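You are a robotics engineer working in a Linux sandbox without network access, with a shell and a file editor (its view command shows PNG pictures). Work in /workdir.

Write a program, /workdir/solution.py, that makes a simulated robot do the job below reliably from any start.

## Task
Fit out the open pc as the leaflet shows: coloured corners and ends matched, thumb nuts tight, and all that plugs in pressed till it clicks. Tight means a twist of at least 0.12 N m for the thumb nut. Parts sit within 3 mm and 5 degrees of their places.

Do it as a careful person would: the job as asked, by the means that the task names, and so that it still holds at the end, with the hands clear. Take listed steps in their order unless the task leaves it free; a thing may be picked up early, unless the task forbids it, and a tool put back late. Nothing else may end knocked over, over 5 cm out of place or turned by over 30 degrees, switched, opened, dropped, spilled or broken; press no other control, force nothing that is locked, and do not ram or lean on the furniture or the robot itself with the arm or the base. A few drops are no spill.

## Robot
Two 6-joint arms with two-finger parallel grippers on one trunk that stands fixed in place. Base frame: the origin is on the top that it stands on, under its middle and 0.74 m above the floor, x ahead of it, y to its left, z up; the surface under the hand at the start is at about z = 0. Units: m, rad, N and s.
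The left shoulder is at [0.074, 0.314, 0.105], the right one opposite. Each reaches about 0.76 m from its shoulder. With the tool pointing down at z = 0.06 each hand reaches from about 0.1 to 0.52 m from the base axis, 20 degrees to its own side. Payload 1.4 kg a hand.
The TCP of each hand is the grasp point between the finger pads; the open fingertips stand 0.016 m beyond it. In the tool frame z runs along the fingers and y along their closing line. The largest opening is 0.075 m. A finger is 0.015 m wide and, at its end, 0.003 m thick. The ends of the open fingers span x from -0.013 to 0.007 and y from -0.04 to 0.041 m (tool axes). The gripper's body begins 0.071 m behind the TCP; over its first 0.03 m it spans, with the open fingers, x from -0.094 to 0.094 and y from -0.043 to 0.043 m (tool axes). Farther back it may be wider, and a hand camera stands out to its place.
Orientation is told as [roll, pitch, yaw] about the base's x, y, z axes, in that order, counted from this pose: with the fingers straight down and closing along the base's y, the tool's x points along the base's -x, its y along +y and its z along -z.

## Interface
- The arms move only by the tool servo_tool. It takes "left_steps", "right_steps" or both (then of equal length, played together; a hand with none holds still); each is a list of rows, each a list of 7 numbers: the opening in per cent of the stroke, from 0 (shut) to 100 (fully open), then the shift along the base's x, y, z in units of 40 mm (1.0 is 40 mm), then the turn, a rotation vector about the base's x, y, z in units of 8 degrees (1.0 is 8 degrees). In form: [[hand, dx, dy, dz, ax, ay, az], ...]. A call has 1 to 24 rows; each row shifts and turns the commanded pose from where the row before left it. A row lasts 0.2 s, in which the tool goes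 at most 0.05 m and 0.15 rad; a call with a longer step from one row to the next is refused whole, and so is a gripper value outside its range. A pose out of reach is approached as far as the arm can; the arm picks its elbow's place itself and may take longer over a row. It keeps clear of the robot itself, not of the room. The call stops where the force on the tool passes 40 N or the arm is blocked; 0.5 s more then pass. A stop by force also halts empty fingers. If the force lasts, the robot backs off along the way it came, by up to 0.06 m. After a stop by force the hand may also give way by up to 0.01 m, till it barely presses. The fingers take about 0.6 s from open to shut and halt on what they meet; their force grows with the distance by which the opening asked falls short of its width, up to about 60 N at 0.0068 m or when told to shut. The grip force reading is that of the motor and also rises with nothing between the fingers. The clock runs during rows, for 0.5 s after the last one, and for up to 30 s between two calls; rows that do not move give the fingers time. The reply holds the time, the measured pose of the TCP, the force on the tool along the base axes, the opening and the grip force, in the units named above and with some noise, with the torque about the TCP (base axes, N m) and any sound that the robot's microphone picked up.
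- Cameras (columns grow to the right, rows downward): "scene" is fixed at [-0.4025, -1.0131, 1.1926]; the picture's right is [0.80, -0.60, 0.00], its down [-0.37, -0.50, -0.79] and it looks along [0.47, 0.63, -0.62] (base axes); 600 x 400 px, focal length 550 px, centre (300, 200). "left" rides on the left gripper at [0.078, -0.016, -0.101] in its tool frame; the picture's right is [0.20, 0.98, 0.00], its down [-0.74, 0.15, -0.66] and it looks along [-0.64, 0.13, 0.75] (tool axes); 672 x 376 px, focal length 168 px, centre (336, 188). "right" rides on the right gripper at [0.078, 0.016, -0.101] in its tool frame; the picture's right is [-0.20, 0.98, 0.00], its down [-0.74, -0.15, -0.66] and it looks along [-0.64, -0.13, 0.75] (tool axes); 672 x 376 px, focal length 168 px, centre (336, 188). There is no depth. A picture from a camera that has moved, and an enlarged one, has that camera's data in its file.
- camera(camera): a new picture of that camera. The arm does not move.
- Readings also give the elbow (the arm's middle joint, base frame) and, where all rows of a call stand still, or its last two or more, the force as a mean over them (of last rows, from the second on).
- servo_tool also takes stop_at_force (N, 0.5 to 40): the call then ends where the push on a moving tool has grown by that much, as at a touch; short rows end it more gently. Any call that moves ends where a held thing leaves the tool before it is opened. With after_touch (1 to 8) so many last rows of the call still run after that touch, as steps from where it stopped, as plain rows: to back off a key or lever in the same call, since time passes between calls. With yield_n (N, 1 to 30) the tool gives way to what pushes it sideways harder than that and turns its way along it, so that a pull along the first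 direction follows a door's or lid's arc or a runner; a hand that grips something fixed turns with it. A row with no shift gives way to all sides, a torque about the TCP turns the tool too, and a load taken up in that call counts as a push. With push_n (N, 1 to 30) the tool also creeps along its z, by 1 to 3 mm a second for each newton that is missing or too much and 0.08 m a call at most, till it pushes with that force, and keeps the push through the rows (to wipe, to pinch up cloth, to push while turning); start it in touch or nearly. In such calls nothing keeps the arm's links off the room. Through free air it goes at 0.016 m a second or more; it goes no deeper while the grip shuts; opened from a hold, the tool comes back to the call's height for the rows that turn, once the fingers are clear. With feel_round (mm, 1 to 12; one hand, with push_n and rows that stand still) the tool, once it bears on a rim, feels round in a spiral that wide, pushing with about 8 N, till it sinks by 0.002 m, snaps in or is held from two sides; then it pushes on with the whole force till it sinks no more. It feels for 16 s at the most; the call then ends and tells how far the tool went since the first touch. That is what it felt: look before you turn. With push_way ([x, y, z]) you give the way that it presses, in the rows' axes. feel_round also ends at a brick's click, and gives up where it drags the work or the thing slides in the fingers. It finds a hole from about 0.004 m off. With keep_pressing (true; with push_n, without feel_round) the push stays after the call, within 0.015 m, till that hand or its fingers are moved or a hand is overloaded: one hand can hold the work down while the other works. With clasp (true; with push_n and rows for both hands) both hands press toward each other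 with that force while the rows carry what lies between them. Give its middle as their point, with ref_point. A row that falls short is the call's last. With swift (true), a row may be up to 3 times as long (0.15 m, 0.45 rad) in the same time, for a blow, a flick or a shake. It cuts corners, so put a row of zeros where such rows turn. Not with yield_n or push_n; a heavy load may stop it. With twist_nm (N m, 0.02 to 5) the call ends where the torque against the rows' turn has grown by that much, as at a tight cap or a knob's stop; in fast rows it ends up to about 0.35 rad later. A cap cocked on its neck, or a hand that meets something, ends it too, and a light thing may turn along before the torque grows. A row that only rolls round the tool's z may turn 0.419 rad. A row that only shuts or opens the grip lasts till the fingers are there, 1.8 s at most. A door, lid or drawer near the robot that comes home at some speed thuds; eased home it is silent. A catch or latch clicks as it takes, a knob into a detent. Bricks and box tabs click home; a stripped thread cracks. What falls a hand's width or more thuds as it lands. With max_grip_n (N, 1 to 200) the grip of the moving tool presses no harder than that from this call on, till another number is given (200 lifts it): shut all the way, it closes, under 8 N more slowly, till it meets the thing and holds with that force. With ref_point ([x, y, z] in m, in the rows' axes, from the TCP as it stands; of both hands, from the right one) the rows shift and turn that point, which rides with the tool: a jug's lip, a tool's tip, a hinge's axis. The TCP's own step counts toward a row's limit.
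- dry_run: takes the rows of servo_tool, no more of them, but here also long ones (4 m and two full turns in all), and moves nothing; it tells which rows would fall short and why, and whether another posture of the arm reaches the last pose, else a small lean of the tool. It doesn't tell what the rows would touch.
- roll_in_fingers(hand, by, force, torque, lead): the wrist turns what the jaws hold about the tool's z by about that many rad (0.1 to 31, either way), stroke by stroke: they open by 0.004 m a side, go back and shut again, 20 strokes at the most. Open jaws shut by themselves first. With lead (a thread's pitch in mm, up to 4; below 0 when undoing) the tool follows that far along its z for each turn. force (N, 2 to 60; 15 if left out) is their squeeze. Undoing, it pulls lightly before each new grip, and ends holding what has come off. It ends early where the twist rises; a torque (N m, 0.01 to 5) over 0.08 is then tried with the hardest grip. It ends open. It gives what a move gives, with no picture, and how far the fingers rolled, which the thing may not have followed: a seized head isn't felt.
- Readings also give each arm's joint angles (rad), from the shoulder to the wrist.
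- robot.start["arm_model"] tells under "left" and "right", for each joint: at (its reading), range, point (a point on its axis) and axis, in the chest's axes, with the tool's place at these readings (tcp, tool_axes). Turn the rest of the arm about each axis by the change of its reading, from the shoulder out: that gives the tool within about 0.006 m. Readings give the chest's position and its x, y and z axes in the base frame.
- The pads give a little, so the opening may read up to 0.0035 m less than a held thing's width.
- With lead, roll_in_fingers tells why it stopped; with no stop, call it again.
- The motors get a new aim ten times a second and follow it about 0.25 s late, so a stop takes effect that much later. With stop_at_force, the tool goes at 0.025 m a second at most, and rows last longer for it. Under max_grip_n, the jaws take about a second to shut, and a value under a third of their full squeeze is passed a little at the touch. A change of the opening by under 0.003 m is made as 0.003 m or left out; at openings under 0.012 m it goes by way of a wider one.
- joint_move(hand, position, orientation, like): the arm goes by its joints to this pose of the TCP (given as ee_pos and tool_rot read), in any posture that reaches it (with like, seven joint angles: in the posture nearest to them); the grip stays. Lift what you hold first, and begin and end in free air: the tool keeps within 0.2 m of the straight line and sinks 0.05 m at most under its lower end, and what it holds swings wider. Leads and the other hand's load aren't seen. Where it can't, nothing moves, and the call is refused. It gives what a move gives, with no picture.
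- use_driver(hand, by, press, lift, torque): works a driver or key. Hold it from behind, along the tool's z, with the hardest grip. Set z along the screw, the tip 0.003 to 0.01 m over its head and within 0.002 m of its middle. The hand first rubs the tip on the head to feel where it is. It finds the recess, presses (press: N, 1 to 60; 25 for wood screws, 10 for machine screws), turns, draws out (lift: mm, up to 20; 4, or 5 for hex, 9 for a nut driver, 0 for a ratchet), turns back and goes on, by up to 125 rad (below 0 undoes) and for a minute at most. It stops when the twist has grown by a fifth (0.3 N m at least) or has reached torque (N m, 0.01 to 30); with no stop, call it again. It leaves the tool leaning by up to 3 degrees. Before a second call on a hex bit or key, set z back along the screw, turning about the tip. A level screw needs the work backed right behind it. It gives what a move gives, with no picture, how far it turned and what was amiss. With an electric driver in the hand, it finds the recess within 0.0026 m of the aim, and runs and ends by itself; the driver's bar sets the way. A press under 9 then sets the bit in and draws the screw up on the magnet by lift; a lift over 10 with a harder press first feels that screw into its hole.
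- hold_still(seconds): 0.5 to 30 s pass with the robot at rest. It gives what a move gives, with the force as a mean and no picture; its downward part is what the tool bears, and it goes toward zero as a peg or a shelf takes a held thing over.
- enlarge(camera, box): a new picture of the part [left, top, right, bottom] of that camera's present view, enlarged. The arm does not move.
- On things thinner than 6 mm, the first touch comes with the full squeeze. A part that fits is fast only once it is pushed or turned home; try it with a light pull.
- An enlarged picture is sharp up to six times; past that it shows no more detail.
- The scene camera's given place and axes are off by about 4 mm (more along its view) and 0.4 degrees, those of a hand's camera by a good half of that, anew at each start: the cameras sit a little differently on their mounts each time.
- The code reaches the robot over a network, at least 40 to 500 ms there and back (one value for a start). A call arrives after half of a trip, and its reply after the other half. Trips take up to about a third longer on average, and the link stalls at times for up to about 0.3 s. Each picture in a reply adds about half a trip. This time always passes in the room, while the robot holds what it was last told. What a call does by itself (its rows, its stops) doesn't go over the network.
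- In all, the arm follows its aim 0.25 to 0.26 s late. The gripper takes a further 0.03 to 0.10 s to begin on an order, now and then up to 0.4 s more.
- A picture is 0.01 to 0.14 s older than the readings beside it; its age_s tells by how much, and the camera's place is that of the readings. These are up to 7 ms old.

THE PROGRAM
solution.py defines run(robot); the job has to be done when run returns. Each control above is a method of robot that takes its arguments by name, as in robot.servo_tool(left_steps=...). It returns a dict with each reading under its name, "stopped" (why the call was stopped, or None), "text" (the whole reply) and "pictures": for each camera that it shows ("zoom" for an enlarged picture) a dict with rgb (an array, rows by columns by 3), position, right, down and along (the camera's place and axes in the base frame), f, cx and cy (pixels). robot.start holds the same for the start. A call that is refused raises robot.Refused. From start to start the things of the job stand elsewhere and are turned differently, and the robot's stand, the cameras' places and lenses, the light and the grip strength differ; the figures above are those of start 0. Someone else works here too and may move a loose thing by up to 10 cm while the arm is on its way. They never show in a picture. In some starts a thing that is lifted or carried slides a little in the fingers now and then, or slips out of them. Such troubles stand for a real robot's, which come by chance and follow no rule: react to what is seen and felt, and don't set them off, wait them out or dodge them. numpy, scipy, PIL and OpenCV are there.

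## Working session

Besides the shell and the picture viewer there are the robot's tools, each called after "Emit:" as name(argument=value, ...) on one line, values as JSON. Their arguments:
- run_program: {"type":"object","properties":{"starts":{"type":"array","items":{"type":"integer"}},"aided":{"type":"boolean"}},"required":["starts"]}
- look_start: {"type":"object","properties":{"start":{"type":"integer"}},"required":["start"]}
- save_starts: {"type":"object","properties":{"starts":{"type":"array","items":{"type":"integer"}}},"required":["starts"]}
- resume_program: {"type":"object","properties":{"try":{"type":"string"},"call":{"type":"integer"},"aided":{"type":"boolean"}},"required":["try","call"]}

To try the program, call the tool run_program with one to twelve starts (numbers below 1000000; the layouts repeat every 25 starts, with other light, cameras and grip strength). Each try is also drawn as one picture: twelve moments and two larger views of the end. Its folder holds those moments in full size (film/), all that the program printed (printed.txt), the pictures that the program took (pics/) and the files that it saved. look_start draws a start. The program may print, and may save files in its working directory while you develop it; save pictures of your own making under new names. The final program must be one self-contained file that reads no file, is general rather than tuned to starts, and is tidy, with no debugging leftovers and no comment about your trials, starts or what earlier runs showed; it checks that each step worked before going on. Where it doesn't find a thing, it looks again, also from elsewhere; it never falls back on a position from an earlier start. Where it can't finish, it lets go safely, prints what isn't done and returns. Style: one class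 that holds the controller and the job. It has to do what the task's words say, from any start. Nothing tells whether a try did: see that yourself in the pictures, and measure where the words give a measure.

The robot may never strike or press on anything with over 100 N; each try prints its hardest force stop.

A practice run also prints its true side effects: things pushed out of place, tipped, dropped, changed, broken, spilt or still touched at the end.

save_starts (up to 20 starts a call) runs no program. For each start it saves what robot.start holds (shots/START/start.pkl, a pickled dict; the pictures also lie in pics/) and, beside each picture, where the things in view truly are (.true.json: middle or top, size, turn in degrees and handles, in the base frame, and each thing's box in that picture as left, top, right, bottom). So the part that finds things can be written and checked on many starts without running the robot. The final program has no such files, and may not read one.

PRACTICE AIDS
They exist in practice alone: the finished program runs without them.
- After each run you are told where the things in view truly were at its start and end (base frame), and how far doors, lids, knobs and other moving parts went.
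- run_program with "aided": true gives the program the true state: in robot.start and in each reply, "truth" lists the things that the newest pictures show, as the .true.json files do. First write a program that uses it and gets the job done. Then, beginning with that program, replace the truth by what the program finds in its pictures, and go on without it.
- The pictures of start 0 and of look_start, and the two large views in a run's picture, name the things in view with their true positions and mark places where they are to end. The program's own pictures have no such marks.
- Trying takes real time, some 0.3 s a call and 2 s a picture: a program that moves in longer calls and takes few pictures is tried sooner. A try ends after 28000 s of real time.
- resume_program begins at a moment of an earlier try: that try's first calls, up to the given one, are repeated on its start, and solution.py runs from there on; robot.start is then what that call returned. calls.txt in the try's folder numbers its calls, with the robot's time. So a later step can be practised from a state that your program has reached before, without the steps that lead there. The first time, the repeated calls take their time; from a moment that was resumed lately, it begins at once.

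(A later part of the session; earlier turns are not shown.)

```bash
cd /workdir; cat src/m_hand.py src/n_job.py exp/dev.py exp/full.py exp/r2.py
```

```text
    # ------------------------------------------------------------ handling the parts

    def close_on(self, arm, part, width):
        """Shuts the fingers and checks that the part is between them."""
        opening = arm.opening
        self.grip(arm, 0)
        self.grip(arm, 0)
        trace('closed width %.1f for %.1f' % (arm.width / MM, width / MM), level=1 if abs(arm.width - width + MM) > MM else 2)  #dbg
        if not -4.5 * MM < arm.width - width < 2.5 * MM:
            self.grip(arm, opening)
            raise Trouble(f"the fingers missed the {part.kind.name}")

    def grasp(self, arm, part, grip):
        self.close_on(arm, part, grip.width)
        arm.load = Record(part=part, pose=inverse(grip.pose), width=grip.width)

    def release(self, arm):
        load, arm.load = arm.load, None
        load.part.pose = self.tool(arm) @ load.pose
        self.grip(arm, load.width + 2 * SLACK)

    def take(self, arm, part, grip):
        """Picks a part up, unless a close look shows it to lie otherwise."""
        self.chart()
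        self.park(self.other(arm))
        self.grip(arm, grip.width + 2 * SLACK)
        across = (part.pose @ grip.pose)[:3, Y]
        way = unit(UP - across * across[Z])
        self.go_near(arm, shifted(part.pose @ grip.pose, HOVER * way))
        if self.inspect(arm, part) > 5 * MM:
            return
        self.steer(arm, shifted(part.pose @ grip.pose, 0.75 * HOVER * way), 1.5 * MM)
        if self.creep(arm, part.pose @ grip.pose, 8 * MM) > 3 * MM:
            raise Trouble(f"the fingers met something over the {part.kind.name}")
        self.grasp(arm, part, grip)
        self.withdraw(arm, HOVER * UP, 3)
        self.check_load(arm)

    def set_down(self, arm, frame):
        """Stands the held part on the table."""
        self.park(self.other(arm))
        self.go_near(arm, shifted(frame @ inverse(arm.load.pose), 0.5 * HOVER * UP))
        self.check_load(arm)
        if self.creep(arm, shifted(frame @ inverse(arm.load.pose), -4 * MM * UP), 5 * MM) > 9 * MM:
            raise Trouble(f"something lies where the {arm.load.part.kind.name} was to be set down")
        self.relax(arm)
        self.release(arm)
        self.withdraw(arm, HOVER * UP)

    def hand_over(self, giver, joints, grip):
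        """Passes the held part to the other hand."""
        taker, part = self.other(giver), giver.load.part
        self.chart()
        self.park(taker)
        self.grip(taker, grip.width + 2 * SLACK)
        self.go_near(giver, self.links(giver, joints).tool)
        before = giver.load.pose
        self.check_load(giver, witness=True)
        if length(apply(giver.load.pose @ grip.pose, PAD) - apply(before @ grip.pose, PAD)) > 6 * MM:
            return
        frame = self.feel_load(giver)
        self.go_near(taker, frame @ grip.pose @ BACK)
        for back in (0.6, 0):
            self.feel_load(giver)
            view = self.look_over(taker, part.shape, frame, 0.02)
            spread = about(pose(position=-part.shape.middle), doubt(0.6, 3 if back else 1.5))
            seen = home_in([view], part.shape, frame, spread, [], self.random, 0.3)
            trace('offer found %.2f' % seen.found, steps(frame, seen.pose))  #dbg
            shot([view], part.shape, seen.pose, [], 'offer')  #dbg
            frame = seen.pose if seen.found > 0.2 else frame
            if self.creep(taker, frame @ grip.pose @ pose(position=[0, 0, -back * HOVER]), 8 * MM) > 3 * MM:
                raise Trouble(f"the {taker.name} hand could not get at the {part.kind.name}")
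        self.grasp(taker, part, grip)
        self.release(giver)
        self.withdraw(giver, -HOVER * self.tool(giver)[:3, Z])
        self.park(giver)
        self.check_load(taker)

    def insert(self, arm, seat):
        """Brings the held part over its seat and presses it home, unless a look shows that its grip won't do."""
        load, part, kind = arm.load, arm.load.part, arm.load.part.kind
        self.chart()
        self.park(self.other(arm))
        frames = self.seat_poses(kind, seat)
        costs = lambda: self.rate_seats(arm, kind, frames, as_grips([(inverse(load.pose), load.width)]))
        seen = frame = frames[costs().argmin()]
        over = lambda height: shifted(seen, height * UP) @ inverse(load.pose)
        height = lambda: apply(inverse(seen) @ self.tool(arm) @ load.pose, part.shape.foot)[:, Z].max()
        self.go_near(arm, over(kind.entry + 0.012))
        hands = self.post_witness(arm, part.shape, shifted(frame, kind.entry * UP))
        seen = self.sight_seat(hands, frame)
        if np.isinf(costs().min()):
            return
        self.steer(arm, over(kind.entry + 0.007), 1.5 * MM)
        seen = self.sight_seat(hands, frame)
        for aside in PECKS:
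            seen = shifted(seen, frame[:3, :2] @ aside)
            self.creep(arm, over(kind.entry + 0.003), 4 * MM)
            self.steer(arm, over(kind.entry + 0.003), 0.5 * MM, [1, 1, 0.25])
            self.creep(arm, over(-3 * MM), 3 * MM)
            trace('touch', steps(seen, self.tool(arm) @ load.pose), 'height %.1f' % (height() / MM))  #dbg
            seen = self.sight_seat(hands, frame)
            trace('  seen', steps(seen, self.tool(arm) @ load.pose), 'height %.1f' % (height() / MM))  #dbg
            self.relax(arm)
            if height() < 0.7 * kind.entry:
                break
        else:
            raise Trouble(f"the {kind.name} does not go into its seat")
        clicked = any(self.press(arm, kind.force) for _ in range(3 if kind.clicks else 1))
        if kind.clicks and not clicked:
            raise Trouble(f"the {kind.name} does not click")
        self.feel_load(arm)
        self.release(arm)
        part.pose = frame @ inverse(seen) @ part.pose
        self.withdraw(arm, 0.7 * HOVER * UP, 3)
        if self.check_seated(hands, part, frame, clicked) > kind.proud + 2.2 * MM and not clicked:
            part.kind = tumbled(kind)
            raise Trouble(f"the {kind.name} stands too high")
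        part.seat = seat

    def plan_strokes(self, nut):
        """The arm that can turn a nut farthest in one grip, and the tool's poses on that stroke in the nut's axes."""
        self.chart(nut)
        turns = pose(spin(Z, np.arange(0, -360, -10) * DEG), [0, 0, 0.0295])
        best = Record(worth=0)
        for arm, tilt in itertools.product(self.arms, range(0, 41, 8)):
            grips = turns @ pose(spin(Y, -tilt * DEG) @ DOWNWARD) @ pose(position=[0, 0, -TIP])
            free = np.isfinite(self.rate(arm, self.pc.pose @ pose(position=nut.seat) @ grips, np.full(36, 0.022), 0.02))
            order = np.roll(np.arange(36), -free.argmin())
            run = max(np.split(order, np.nonzero(~free[order])[0]), key=len)[1:20]
            best = max(best, Record(worth=(len(run) - 1) * (1 - tilt / 55), arm=arm, grips=grips[run], tilt=tilt), key=lambda r: r.worth)
        if best.worth == 0:
            raise Trouble("no way was found to turn the thumb nut")
        trace('strokes', best.arm.name, 'tilt', best.tilt, 'run', len(best.grips))  #dbg
        return best.arm, best.grips

    def stroke(self, arm, nut, tools):
        """Grips a nut, turns it through these poses and goes back open; gives the angle and whether the twist stopped it."""
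        self.steer(arm, tools[0], 1.2 * MM, [1, 1, 0.6])
        self.close_on(arm, nut, 0.0165)
        start, joints = self.tool(arm), self.solve(arm, tools)
        reply = self.glide(arm, (joints + deflection(arm.side, joints, -3 * UP))[1:], rest=1, twist_nm=TIGHT)
        reached = length(gap(tools, self.tool(arm))[:, :3]).argmin()
        angle = length(gap(start, self.tool(arm))[:3])
        trace('stroke %.0f' % (angle / DEG), 'tq', arm.torque[2] * 1e3, 'F', arm.force, (self.tool(arm) - tools[reached])[:3, 3] / MM, reply['stopped'] or '', level=1.5)  #dbg
        self.relax(arm)
        self.grip(arm, 0.033)
        self.glide(arm, self.solve(arm, shifted(tools[reached::-1], 2 * MM * UP)))
        return angle, "twist" in str(reply["stopped"]) or "torque" in str(reply["stopped"])

    def tighten(self, nut):
        """Screws a nut down on its stud; tells whether it is tight."""
        arm, grips = self.plan_strokes(nut)
        frame = self.pc.pose @ pose(position=nut.seat)
        self.chart()
        self.park(self.other(arm))
        self.grip(arm, 0.033)
        self.go_near(arm, shifted(frame @ grips[0], 0.7 * HOVER * UP))
        view, = self.seat_views([arm], nut, frame)
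        seen = self.links(arm, view.joints).tool @ inverse(view.tool) @ frame
        left = max(gap(frame, nut.pose)[5], 0)
        tools = lambda: shifted(seen, max(left, 0) * UP) @ grips
        if self.creep(arm, tools()[0], 8 * MM) > 4 * MM:
            raise Trouble("the fingers met something over the thumb nut")
        stops = 0
        while stops < 2 and left > -3 * MM:
            angle, stopped = self.stroke(arm, nut, tools())
            left -= PITCH * max(angle, 0.5) / (2 * math.pi)
            stops = stops + 1 if stopped else 0
        trace('tightened: left %.1f stops %d' % (left / MM, stops))  #dbg
        self.withdraw(arm, 0.7 * HOVER * UP)
        self.anchor(arm)
        nut.pose = shifted(frame, max(left, 0) * UP)
        hands = self.post_witness(arm, nut.shape, frame)
        return self.check_seated(hands, nut, frame) < 1.8 * MM and stops == 2

    # ------------------------------------------------------------ the steps of the leaflet

    def recover(self):
        """Eases both hands off whatever they touch and takes them clear."""
        self.chart()
        for arm in sorted(self.arms, key=lambda arm: bool(arm.load)):
            try:
                self.relax(arm)
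                tool, other = self.tool(arm), self.other(arm)
                room = lambda tools: self.room(arm, self.solve(arm, tools), arm.width, arm.load, other)
                if room(tool[None])[0] < 0.02:
                    ways = HOVER * np.array([UP, -tool[:3, Z]])
                    self.withdraw(arm, ways[(room(shifted(tool, ways / 3)) + room(shifted(tool, ways))).argmax()])
                self.anchor(arm)
                if not arm.load:
                    self.park(arm)
            except Trouble as trouble:
                print(f"While clearing the hands, {trouble}.")

    def persist(self, step, *arguments):
        """Repeats a step till it tells that it is done, and clears the hands after each setback."""
        self.setbacks = []
        for _ in range(30):
            try:
                if step(*arguments):
                    return
            except (Trouble, self.robot.Refused) as trouble:
                print(f"Trying again: {trouble}.")
                save(self, 'trouble')  #dbg
                self.recover()
                self.setbacks.append(self.attempt)
                if len(self.setbacks) > SETBACKS:
                    raise Trouble(trouble) from None
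        raise Trouble("it does not get on")

    def advance(self, kind, seat):
        """Does the next thing that brings a part of this kind into this seat; tells whether it is home."""
        parts = [thing for thing in self.things if thing.kind and thing.kind.name == kind.name]
        for part in parts:
            if part.seat is not None and np.array_equal(part.seat, seat):
                return not kind.proud or self.tighten(part)
            if part.pose is None and (part.last is not None or all(p.pose is None or p.seat is not None for p in parts)):
                self.look_for(part)
        held = [arm.load.part for arm in self.arms if arm.load and self.feel_load(arm) is not None]
        loose = [part for part in parts if part.seat is None and part.pose is not None]
        blocking = [part for part in loose if length(part.pose[:2, 3] - apply(self.pc.pose, seat)[:2]) < 0.015]
        if not loose:
            raise Trouble(f"no {kind.name} was found")
        part, plan = min(((part, self.plan(part, seat)) for part in held or blocking or loose), key=lambda pair: pair[1].cost)
        if plan.cost == np.inf:
            if not held:
                self.look_around(apply(part.pose, part.shape.middle), 0.1, 3, [part])
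            raise Trouble(f"no way was found to fit the {kind.name}")
        if held:
            plan.then()
        else:
            self.take(plan.hold.arm, part, plan.hold.grip)
        return False

    def let_go(self):
        """Puts what is held down on the table, gently, and takes both hands away."""
        for arm in self.arms:
            try:
                if arm.load:
                    self.chart()
                    load = arm.load
                    turns = np.array([spin(Z, yaw * DEG) @ spin(Y, tilt * DEG) @ DOWNWARD @ load.pose[:3, :3]
                                      for yaw in range(0, 360, 45) for tilt in (-30, 0, 30)])
                    points = apply(pose(turns), load.part.shape.skin)
                    middles = np.c_[points.mean(1)[:, :2], points[..., Z].min(1)]
                    spots = self.free_spots(load.part.kind, 6)[::12, None, :3, 3]
                    frames = pose(turns, spots - middles).reshape(-1, 4, 4)
                    grips = as_grips([(inverse(load.pose), load.width)])
                    self.set_down(arm, frames[self.rate_picks(arm, load.part.kind, frames, grips).argmin()])
            except (Trouble, self.robot.Refused, ValueError) as trouble:
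                print(f"While letting go, {trouble}.")
        self.recover()

    def get_ready(self):
        """Finds the PC, learns the arms' errors on it and takes stock of the table."""
        views = [view for arm in self.arms for view in self.sweep(arm, (0.6, -0.1, -0.8))]
        self.find_pc(views)
        self.calibrate()
        self.take_stock(views)
        return True

    def work(self):
        """Does the job in the leaflet's order."""
        steps = [(kind, seat) for kind in self.kinds for seat in kind.seats]
        try:
            self.wake()
            self.persist(self.get_ready)
            while steps:
                self.persist(self.advance, *steps[0])
                steps.pop(0)
            print("The PC is fitted out.")
        except (Trouble, self.robot.Refused) as trouble:
            print(f"Stopped: {trouble}. Not fitted: {', '.join(kind.name for kind, _ in steps)}.")
        self.let_go()


def run(robot):
    Assembler(robot).work()

# ---- development harness
import pickle as _pk, time as _tm, os as _os, sys as _sys, resource as _rs, glob as _gl, zlib as _zl, traceback as _tb
np.set_printoptions(precision=1, suppress=True, linewidth=200)
class Counter:
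    def __init__(s, robot, n=0): s.r=robot; s.n=n; s.start=robot.start; s.Refused=robot.Refused; s.t=0; s.truth={}
    def __getattr__(s, k):
        f=getattr(s.r,k)
        def call(**a):
            s.n+=1; r=f(**a); s.t=r.get('time_s',s.t)
            if r.get('heard') and r['heard']!='snap': print('[%d] HEARD'%s.n,r['heard'])
            if r.get('stopped') and 'twist_nm' not in a: print('[%d] STOPPED'%s.n,r['stopped'])
            if 'truth' in r: s.truth=r['truth']
            return r
        return call
def bare(shapes):
    keep=[(s,s.templates) for s in shapes]
    for s in shapes: s.templates={}
    return keep
def save(a, name):
    if not hasattr(a.robot,'n'): return
    d=dict(a.__dict__); d['robot']=d['levels']=None
    keep=bare(list({id(s):s for s in [a.pc.shape]+[k.shape for k in a.kinds]+[t.shape for t in a.things]}.values()))
    open(f'state_{a.robot.n:04d}_{name}.pkl','wb').write(_zl.compress(_pk.dumps((d, a.robot.n)),1))
    for s,t in keep: s.templates=t
def restore(robot, path):
    raw=open(sorted(_gl.glob(path if path[0]=='/' else '/workdir/runs/'+path))[-1],'rb').read()
    d,n=_pk.loads(raw if raw[0]==0x80 else _zl.decompress(raw)); a=Assembler.__new__(Assembler); a.__dict__=d; a.robot=Counter(robot,n); CUR[0]=a
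    a.kinds=part_kinds(); new={k.name:k for k in a.kinds+holder_kinds()}; a.pc.shape=pc_shape()
    for t in a.things:
        if t.kind: t.kind=tumbled(new[t.kind.name]) if t.kind.leans>1 else new[t.kind.name]; t.shape=t.kind.shape
        t.__dict__.setdefault('last',None); t.__dict__.setdefault('seat',None)
    for arm in a.arms: arm.__dict__.setdefault('trim',np.zeros(6))
    d.setdefault('clicks',0); d['setbacks']=d.get('setbacks') or []; d.setdefault('attempt',None); d.setdefault('clutter',np.where(a.ground>a.fixtures,a.ground,0)[::2,::2])
    a.chart(); return a
def plot(a, name='map.png'):
    im=relief(a.scene(),a.ground)[...,0]/1e4; im=cv2.applyColorMap(np.uint8(np.clip(np.sqrt(im/.1),0,1)*255),cv2.COLORMAP_TURBO)
    y=int((a.pc.pose[1,3]-MAP_LOW[1])/CELL); cv2.imwrite(name,im[90:460,max(0,y-290):y+290][::-1,::-1])
LEVEL=1.5; CUR=[None]; LOG=[None]; KEEP=True
def trace(*a,level=1):
    if level<=LEVEL: print('[%d]'%(CUR[0].robot.n if CUR[0] and hasattr(CUR[0].robot,'n') else 0),*a)
def steps(a,b): return gap(a,b)*np.repeat([1/DEG,1/MM],3)
def name_of(shape):
    a=CUR[0]
    return 'pc' if shape is a.pc.shape else next((t.kind.name if t.kind else 'leaflet' for t in a.things if t.shape is shape),None)
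def shot(views,shape,frame,others,name):
    n=CUR[0].robot.n
    for k,view in enumerate(views):
        im=(255*(view.rgb/255.)**0.7).astype(np.uint8)
        for p in outline(view,[(s,inverse(view.pose)@f) for s,f in [(shape,frame)]+view.own+others],1500,4).pixels: im[int(p[1]),int(p[0])]=(255,0,255)
        im=np.ascontiguousarray(im[::-1,::-1,::-1]); cv2.putText(im,'%d %s %s'%(n,name,view.arm.name),(4,16),0,0.6,(0,255,255),1); cv2.imwrite('v%04d_%s%d.jpg'%(n,name,k),im,[1,80])
    if KEEP:
        vs=[dict(rgb=cv2.imencode('.jpg',v.rgb,[1,95])[1],pose=v.pose,tool=v.tool,joints=v.joints,white=v.white,f=v.f,centre=v.centre,size=v.size,arm=v.arm.name) for v in views]
        arms=[dict(joints=x.joints,play=x.play,width=x.width) for x in CUR[0].arms]
        _pk.dump(dict(n=n,name=name,views=vs,arms=arms,shape=name_of(shape),frame=frame,others=[(name_of(s),f) for s,f in others]),open('views.pk','ab'))
def job(a, only=None):
    """All steps not yet done; goes on after a failed one."""
    out=[]
    for i,k in enumerate(a.kinds):
        for j,seat in enumerate(k.seats):
            there=[t for t in a.things if t.kind and t.kind.name==k.name and t.seat is not None and np.abs(t.seat-seat).max()<.005]
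            if (only and (i,j) not in only and i not in only) or (there and (not k.proud or getattr(there[0],'tight',0))): continue
            n=a.robot.n; print('== %d.%d'%(i,j),k.name)
            try:
                a.persist(a.advance,k,seat); out.append('%d.%d:%d%s'%(i,j,a.robot.n-n,'/%d'%len(a.setbacks) if a.setbacks else ''))
                for t in a.things: t.tight=t.seat is not None
            except Exception as e:
                print('FAILED',k.name,repr(e)); out.append('%d.%d:FAIL'%(i,j))
                if not isinstance(e,Trouble): print(_tb.format_exc()[-900:]); save(a,'crash')
                a.let_go()
                if any(x.load for x in a.arms): break
            save(a,'after_%d_%d'%(i,j))
    a.let_go()
    return 'RESULT '+' '.join(out)+' calls %d time %.0f cpu %.0f MB %d'%(a.robot.n,a.robot.t,_tm.process_time(),_rs.getrusage(0).ru_maxrss>>10)
def quietly(f):
    old=_sys.stdout; _sys.stdout=open('log.txt','w',1)
    try: r=f()
    except Exception: r=_tb.format_exc()[-900:]; print(r)
    else: print(r)
    _sys.stdout=old; print(r)
def fresh(robot,only=None):
    a=CUR[0]=Assembler(Counter(robot)); a.wake(); a.persist(a.get_ready); plot(a); save(a,'stock')
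    print('pc',a.pc.pose[:2,3]*1e3,' '.join('%s %.2f'%(t.kind.name[:4],t.seen.merit if t.seen else 0) for t in a.things if t.kind))
    return job(a,only)

def run(robot):
    quietly(lambda: fresh(robot))

def run(robot):
    a=restore(robot,'020_start11/state_*stock.pkl'); import re
    def dry(arm,qs):
        aims=np.concatenate([[arm.aim],chain(arm.side,np.array(qs)).tool])
        turns = log_rot(aims[1:, :3, :3] @ np.swapaxes(aims[:-1, :3, :3], 1, 2)) / (8 * DEG)
        rows=np.c_[np.full(len(turns),arm.opening/.075*100),np.diff(aims[:, :3, 3], axis=0) / 0.04,turns]
        try: r=robot.dry_run(**{arm.name+'_steps':rows.tolist()})
        except robot.Refused as e: return 'refused %s'%e
        return r['text']
    for arm in a.arms: a.park(arm)
    R=np.random.default_rng(0); D=[]
    for n in range(500):
        arm=a.arms[n%2]; s=arm.side
        while 1:
            p=np.array([R.uniform(-0.02,0.17),s*R.uniform(-0.1,0.45),R.uniform(0.02,0.12)])
            T=pose(spin(Z,R.uniform(-3.2,3.2))@spin(Y,R.uniform(-.7,.6))@spin(X,R.normal()*.1)@DOWNWARD,p)
            Ts=shifted(T,np.linspace(1,0,19)[:,None]*np.array([0.12,0,0.0])); qs=unchain(s,Ts)
            if (np.minimum(qs-JOINT_LOW,JOINT_HIGH+[1.5,0,0,0,0,0]-qs)>0.02).all(): break
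        qs=list(np.linspace(unchain(s,arm.aim),qs[0],6)[1:-1])+list(qs)
        D.append((s,np.array(qs),dry(arm,qs)))
    _pk.dump(D,open('dry.pk','wb'))
```

```bash
cd /workdir; cat src/h_calib.py src/i_find.py; cat dev/all.py dev/ed.py dev/sh.py
```

```text
    # ------------------------------------------------------------ getting to know the robot and the room

    def wake(self):
        """Lifts both hands away from the table and learns how their cameras sit and see."""
        self.chart()
        for arm in self.arms:
            ready = self.posture(arm, 0, 0.24, 0.24, 0.45)
            self.glide(arm, [arm.joints + [0, -0.3, 0.2, 0, 0, 0], ready])
            self.anchor(arm)
            self.note(self.robot.hold_still(seconds=1.0))
            whole = self.robot.camera(camera=arm.name)["pictures"][arm.name]
            arm.given_mount = arm.mount = inverse(chain(arm.side, arm.joints).tool) @ camera_pose(whole)

    def sweep(self, arm, headings):
        """Pictures of the table from a ring of high postures; they also tell its colour."""
        views = []
        for heading in headings:
            self.travel(arm, self.posture(arm, heading, 0.24, 0.24, 0.45), rest=1)
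            views += self.panorama(arm)
        self.park(arm)
        arm.white = table_colour(views)
        return [Record(**{**vars(view), "white": arm.white}) for view in views]

    def panorama(self, arm):
        return [self.picture(arm, arm.lens.size * [column, 0.25], 2) for column in (0.28, 0.72)]

    def survey(self, places, stops):
        """Pictures that show these places on the table from several sides."""
        options = []
        for arm in self.arms:
            joints = self.viewpoints(arm, self.random.choice(places, 3000), (0.22, 0.42))[:250]
            options += [(arm, q) for q in joints[self.room(arm, joints, arm.opening, arm.load) > 0.03]]
        eyes = np.array([self.links(arm, joints).tool @ arm.mount for arm, joints in options])
        lens = self.arms[0].lens
        local = apply(inverse(eyes), places)
        pixels = project(lens, local) / lens.size
        framed = (np.abs(pixels[..., 0] - 0.5) < 0.45) & (np.abs(pixels[..., 1] - 0.22) < 0.2)
        sight = eyes[:, None, :3, 3] - places
        worth = framed * np.minimum(1, 0.3 * unit(sight)[..., Z] / np.maximum(local[..., Z], 0.1))
        known = relief(self.scene(), 0 * self.ground)
        for share in (0.1, 0.2, 0.35, 0.5):
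            worth *= room_over(known, places + share * sight) >= 0
        need, chosen = np.ones(len(places)), []
        for _ in range(stops):
            best = int(np.argmax(worth @ need))
            chosen.append(options[best])
            need *= 1 - 0.7 * worth[best]
            worth *= np.minimum(1, length(eyes[:, :3, 3] - eyes[best, :3, 3]) / 0.12)[:, None]
        views = []
        for arm in self.arms:
            goals = [joints for owner, joints in chosen if owner is arm]
            if goals:
                self.park(self.other(arm))
                views += [view for _ in self.tour(arm, goals) for view in self.panorama(arm)]
        return views

    def tour(self, arm, goals):
        """Visits these joint angles, the nearest first, and pauses at each that can be reached."""
        while goals:
            waypoints = self.route(arm, goals.pop(np.abs(np.array(goals) - arm.joints).max(1).argmin()))
            if waypoints:
                self.glide(arm, waypoints, rest=2)
                yield

    def find_pc(self, views):
        """Finds the PC roughly, from its large green board."""
        boards = []
        for view in views:
            tone = tones(view.rgb, view.white)
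            green = cv2.morphologyEx(np.uint8((tone[..., 1] < -0.25) & (tone[..., 2] < -0.12)), cv2.MORPH_CLOSE,
                                     np.ones((7, 7)))
            rows, columns = np.nonzero(green[::4, ::4])
            boards.append(on_level(view, 4.0 * np.c_[columns, rows], 0.012))
        cells = np.int32((np.concatenate(boards)[:, :2] - MAP_LOW) / 0.01)
        cells = cells[(cells >= 0).all(1) & (cells < MAP_SIZE // 5).all(1)]
        seen = np.zeros(MAP_SIZE // 5, np.float32)
        seen[cells[:, 0], cells[:, 1]] = 1
        crowd = cv2.GaussianBlur(cv2.blur(seen, (19, 19)), (0, 0), 2)
        middle = np.r_[MAP_LOW + (np.array(np.unravel_index(crowd.argmax(), crowd.shape)) + 0.5) * 0.01, 0]
        best = Record(found=0)
        for heading in (0, 0.2, -0.2, 0.4, -0.4, 0.6, -0.6):
            guess = pose(spin(Z, heading), middle - spin(Z, heading) @ [0, 0.04, 0])
            for view in sorted(views, key=lambda v: -shown(v, apply(guess, self.pc.shape.skin)))[:3]:
                result = fit([view], self.pc.shape, guess, doubt(3, 14), rounds=5)
                best = max(best, result, key=lambda r: r.found)
            if best.found > 0.3:
                self.pc.pose = pose(spin(Z, math.atan2(best.pose[1, 0], best.pose[0, 0])), best.pose[:3, 3] * [1, 1, 0])
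                return
        raise Trouble("the PC was not found")

    def calibrate(self):
        """Looks at the PC from all round to learn how far the readings are off."""
        unknown = box("any", (-400, 500), (-1500, 1500), (0, 90)) + box("any", (125, 500), (-1500, 1500), (0, 300))
        self.levels = relief([(body(unknown), self.pc.pose)], self.ground)
        sightings, tips = [], []
        for arm in self.arms:
            distance = length(self.pc.pose[:3, 3] - shoulder(arm.side))
            options = self.viewpoints(arm, np.tile(self.pc.pose[:3, 3], (4000, 1)), (0.18, max(0.3, distance - 0.1)))[:200]
            options = options[self.room(arm, options, arm.opening, None, self.other(arm)) > 0.03]
            chosen = [options[0]]
            while len(chosen) < 10:
                spread = length((options[:, None] - np.array(chosen)) * [2.5, 2, 1.5, 1.5, 1.5, 0.6]).min(1)
                chosen.append(options[spread.argmax()])
            for _ in self.tour(arm, chosen):
                view = self.look_at(arm, apply(self.pc.pose, 0.8 * self.pc.shape.skin))
                unsure = 1 if sum(seen.arm is arm for seen, *_ in sightings) < 3 else 0.15
                spread = about(inverse(view.pose) @ self.pc.pose, doubt(3, 14)) + doubt(1, 10)
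                result = home_in([view], self.pc.shape, self.pc.pose, unsure * spread, [], self.random)
                if result.found > 0.32:
                    sightings.append((view, inverse(view.pose) @ result.pose, result.information))
                if len(chosen) % 3 == 0:
                    tips.append(self.look_at(arm, apply(self.tool(arm), [[0, y, 0] for y in (-0.045, 0.045)]), 0.012))
                if len(sightings) > 1:
                    self.adjust(sightings, tips if not chosen else [])
            self.park(arm)
        self.adjust(sightings, tips)
        if min(sum(view.arm is arm for view, *_ in sightings) for arm in self.arms) < 5:
            raise Trouble("the PC could not be seen well enough")

    def adjust(self, sightings, tips):
        """Fits the stand's lean, the PC's place, the joints' offsets and the cameras' mounts to what was seen."""
        mounts = []
        for arm in self.arms:
            own = [Record(**{**vars(view), "pose": arm.given_mount, "own": []}) for view in tips if view.arm is arm]
            result = fit(own, fingers_shape(round(arm.width, 4)), np.eye(4), doubt(0.3, 2.5), rounds=5)
            if result.found > 0.2:
                mounts.append((arm, inverse(arm.given_mount) @ result.pose, root(result.information, doubt(0.3, 0.3))))
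        weights = [root(information, doubt(0.05, 0.25)) for *_, information in sightings]
        start = self.pc.pose
        spreads = np.r_[0.015, 0.015, 0.004, 0.1, 0.05, 0.05, np.tile([0.04] * 6 + [0.004] * 3 + [0.0025] * 3, 2)]

        def misfit(values):
            self.stand = pose(exp_rot([*values[:2], 0]), [0, 0, values[2]])
            self.pc.pose = start @ pose(spin(Z, values[3]), [*values[4:6], 0])
            out = [values / spreads]
            for arm, own in zip(self.arms, values[6:].reshape(2, 12)):
                arm.offsets, arm.mount = own[:6], nudged(arm.given_mount, own[6:])
                mine = [k for k, (view, *_) in enumerate(sightings) if view.arm is arm]
                if mine:
                    tools = self.links(arm, np.array([sightings[k][0].joints for k in mine])).tool
                    steps = gap(tools @ arm.mount @ np.array([sightings[k][1] for k in mine]), self.pc.pose)
                    out += [weights[k] @ step for k, step in zip(mine, steps)]
            return np.concatenate(out + [weight @ gap(arm.mount @ seen, np.eye(4)) for arm, seen, weight in mounts])

        misfit(least_squares(misfit, 0 * spreads, x_scale=spreads, loss="soft_l1", f_scale=3, max_nfev=30).x)

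    # ------------------------------------------------------------ finding the things

    def workable(self, points):
        """Which of these points lie on the work area around the PC and within an arm's reach."""
        x, y, _ = np.moveaxis(apply(inverse(self.pc.pose), points), -1, 0)
        return ((points[..., X] > 0) & (points[..., X] < 0.69) & (np.abs(y) < 0.52)
                & (np.hypot(points[..., X] - 0.06, np.abs(points[..., Y]) - 0.3) < 0.66))

    def work_area(self, spacing, covered=False):
        """Places on the table of the work area that nothing known covers, or else on top of what does."""
        places = np.array([(x, y, 0) for x in np.arange(0.01, 0.7, spacing) for y in np.arange(-0.9, 0.95, spacing)])
        places = places[self.workable(places)]
        places[:, Z] = np.maximum(-room_over(relief(self.scene(), self.fixtures), places), 0)
        return places[places[:, Z] < (0.06 if covered else 3 * MM)]

    def prepare(self, views, without=()):
        """Gives each view a sketch in which the known things are entered."""
        for view in views:
            view.sketch = sketch(view)
            cover(view.sketch, view.own + self.scene(without) + [(fixtures_shape(), np.eye(4))])
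        return views

    def find_leaflets(self, views):
        """Finds the leaflet behind the PC and its neighbour."""
        shape = leaflet_shape()
        for beside in (0, -0.665):
            guess = self.pc.pose @ pose(position=[0.17, beside, 0])
            foot = apply(guess, [[x, y, 1.7 * x] for x in (0, 0.04) for y in np.linspace(-0.25 - beside / 2, 0.25, 5)])
            best = sorted(views, key=lambda view: -shown(view, foot))[:8]
            seen = max((fit(best, shape, guess @ pose(position=[x, y, 0]), doubt([0.2, 0.5, 1.2], [7, 9, 0.3]),
                            self.scene(), 3, 60) for x in np.linspace(-0.03, 0.03, 4) for y in np.linspace(-0.04, 0.04, 5)),
                       key=lambda result: result.found)
            self.things.append(Record(kind=None, shape=shape, seat=None,
                                      pose=seen.pose if seen.found > 0.25 else guess @ pose(position=[-0.035, 0, 0])))

    def take_stock(self, first_views):
        """Looks over the work area and enters the parts, their holders and whatever else stands there."""
        for view in first_views:
            view.tool = self.links(view.arm, view.joints).tool
            view.pose, view.own[0] = view.tool @ view.arm.mount, (view.own[0][0], view.tool)
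        views = self.survey(self.work_area(0.03), 12) + first_views
        return self.read_stock(views)

    def read_stock(self, views):
        self.things = []
        self.find_leaflets(views)
        self.prepare(views)
        wanted = [kind for kind in self.kinds for _ in kind.seats]
        for kind in sorted(wanted, key=lambda k: SEARCH_ORDER.index(k.marks[0])) + holder_kinds():
            self.things.append(Record(kind=kind, shape=kind.shape, pose=None, last=None, seat=None))
            self.spot(views, self.things[-1], self.workable)
        self.map_clutter(views, self.workable)
        return views

    def spot(self, views, thing, allowed):
        """Enters where the views show a thing that is missing."""
        outside = lambda points: (np.abs(apply(inverse(self.pc.pose), points)[:, :2]) > self.pc.shape.high[:2]).any(1)
        seen = detect(views, thing.kind, lambda p: allowed(p) & (outside(p) | (thing.kind.leans > 1)), self.scene(), self.random)
        thing.seen = seen  #dbg
        if seen:
            thing.pose = seen.pose
            for view in views:
                cover(view.sketch, [(thing.shape, thing.pose)])

    def look_around(self, place, radius, stops, parts):
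        """Looks anew at the table around a place, for these parts and for whatever else stands there."""
        near = lambda points: self.workable(points) & (length((points - place)[..., :2]) < radius)
        before = [part.pose for part in parts]
        for part in parts:
            part.pose = None
        places = self.work_area(0.03, any(part.kind.leans > 1 for part in parts))
        views = self.prepare(self.survey(places[near(places)], stops)) if near(places).any() else []
        for part, frame in zip(parts, before) if views else []:
            self.spot(views, part, near)
            trace('look_around', part.kind.name, radius, *([part.pose[:3, 3] / MM, 'up', part.pose[Z, :3], 'merit %.2f' % part.seen.merit] if part.seen else ['nothing']))  #dbg
            part.pose = frame if part.pose is None else part.pose
        if views:
            self.map_clutter(views, near)

    def look_for(self, part):
        """Looks for a part that is missing: near its last place, and then all over."""
        for radius, stops in ((0.14, 5), (0.25, 7), (2, 12))[2 * (part.last is None):]:
            self.look_around(self.pc.pose[:3, 3] if part.last is None else part.last, radius, stops, [part])
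            if part.pose is not None:
                return

    def map_clutter(self, views, seen):
        """Raises the ground outside the work area, and at the places seen where unknown things stand."""
        cells = np.stack(np.meshgrid(*[np.arange(0, n, 2) for n in MAP_SIZE], indexing="ij"), -1)
        places = np.dstack([MAP_LOW + (cells + 1) * CELL, 0 * cells[..., 0]])
        heights = np.where(self.workable(places) | (np.abs(places[..., Y]) < 0.25), self.clutter * ~seen(places), 0.09)
        free = seen(places) & (room_over(relief(self.scene(), self.fixtures), places + 6 * MM * UP, 9) > 8 * MM)
        heights[free] = clutter([view.sketch for view in views], places[free])
        heights = cv2.morphologyEx(np.float32(heights), cv2.MORPH_OPEN, np.ones((2, 2)))
        self.clutter = cv2.morphologyEx(heights, cv2.MORPH_CLOSE, np.ones((3, 3)))
        self.ground = np.maximum(self.fixtures, np.kron(self.clutter, np.ones((2, 2), np.float32)))
        self.chart()
import glob,sys,pickle,json,os,time
exec(compile(''.join(open(f).read() for f in sorted(glob.glob('/workdir/src/*.py')))+open('/workdir/exp/dev.py').read(),'/tmp/all.py','exec'))
open('/tmp/all.py','w').write(''.join(open(f).read() for f in sorted(glob.glob('/workdir/src/*.py')))+open('/workdir/exp/dev.py').read())
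class Dummy: start=None; Refused=Exception
def load(pattern): return restore(Dummy(),sorted(glob.glob('/workdir/runs/'+pattern))[-1])
def draw(view,scene,most=3000,im=None,gamma=0.7,spacing=3,col=(255,0,255)):
    im=(255*(view.rgb/255.)**gamma).astype(np.uint8) if im is None else im
    for p in outline(view,[(s,inverse(view.pose)@f) for s,f in scene],most,spacing).pixels: im[int(p[1]),int(p[0])]=col
    return im
def grid(ims,cols=3,name='/tmp/b.png',sc=1):
    ims=list(ims)
    while len(ims)%cols: ims.append(0*ims[0])
    im=np.vstack([np.hstack(ims[i:i+cols]) for i in range(0,len(ims),cols)])
    cv2.imwrite(name,(im if sc==1 else cv2.resize(im,None,fx=sc,fy=sc,interpolation=cv2.INTER_AREA))[...,::-1])
def truth(start):
    T=[]
    for f in glob.glob(f'/workdir/shots/{start%25}/pics/*.true.json'):
        T+=[t for t in json.load(open(f))['things'] if not any(u['name']==t['name'] and u['centre']==t['centre'] for u in T)]
    return T
def check(a,start):
    T=truth(start); out=[]; P=[t for t in a.things if t.kind and t.pose is not None]
    A=[];B=[]
    for t in P:
        c=[u['centre'] for u in T if u['name'].endswith(t.kind.name)]; m=apply(t.pose,t.shape.middle)
        if c and length(np.array(c)-m).min()<.05: A.append(m); B.append(c[length(np.array(c)-m).argmin()])
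    A=np.array(A);B=np.array(B); s=least_squares(lambda x:(apply(pose(spin(Z,x[0]),[x[1],x[2],0]),A)-B).ravel(),[0,0,0],loss='soft_l1',f_scale=.003).x; W=pose(spin(Z,s[0]),[s[1],s[2],0])
    for t in a.things:
        if not t.kind: out.append('leaf%s'%np.round((inverse(a.pc.pose)@t.pose)[:2,3]*1e3)); continue
        if t.pose is None: out.append(t.kind.name[:4]+' NONE'); continue
        c=[u['centre'] for u in T if u['name'].endswith(t.kind.name)]; m=apply(W@t.pose,t.shape.middle); e=length(np.array(c)-m).min()*1e3 if c else 999
        if 'holder' in t.kind.name: out.append('%s %d'%(t.kind.name[:4],math.atan2(t.pose[1,0],t.pose[0,0])/DEG)); continue
        if e>7 or t.seen.merit<.15: out.append('%s %.2f %s'%(t.kind.name[:4],t.seen.merit,'%.0f'%e if e<30 else np.round(m*1e3)))
    print(start,' | '.join(out))
def sub(f,a,b,n=1):
    f='/workdir/src/'+f if '/' not in f else f
    s=open(f).read(); assert s.count(a)>=1,(f,a); open(f,'w').write(s.replace(a,b) if n==0 else s.replace(a,b,n))
def between(f,a,b,new):
    f='/workdir/src/'+f if '/' not in f else f
    s=open(f).read(); i=s.index(a); j=s.index(b,i+1) if b else len(s); open(f,'w').write(s[:i]+new+s[j:])
import sys,glob,cv2,numpy as np
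run=sorted(glob.glob('/workdir/runs/'+sys.argv[1]))[-1]; fs=sorted(glob.glob(run+'/v*.jpg'))
if len(sys.argv)>2:
    sel=[]
    for a in sys.argv[2:]:
        if '-' in a: lo,hi=map(int,a.split('-')); sel+=[f for f in fs if lo<=int(f.split('/v')[-1][:4])<=hi]
        elif a.isdigit(): sel+=[f for f in fs if int(f.split('/v')[-1][:4])==int(a)]
        else: sel+=[f for f in fs if a in f.split('/')[-1]]
    fs=sel
ims=[cv2.imread(f) for f in fs[:12]]; c=1 if len(ims)==1 else 2 if len(ims)<=6 else 3
while len(ims)%c: ims.append(0*ims[0])
im=np.vstack([np.hstack(ims[i:i+c]) for i in range(0,len(ims),c)])
if c==3: im=cv2.resize(im,None,fx=.75,fy=.75,interpolation=cv2.INTER_AREA)
cv2.imwrite('/tmp/b.png',im); print(len(fs))
```

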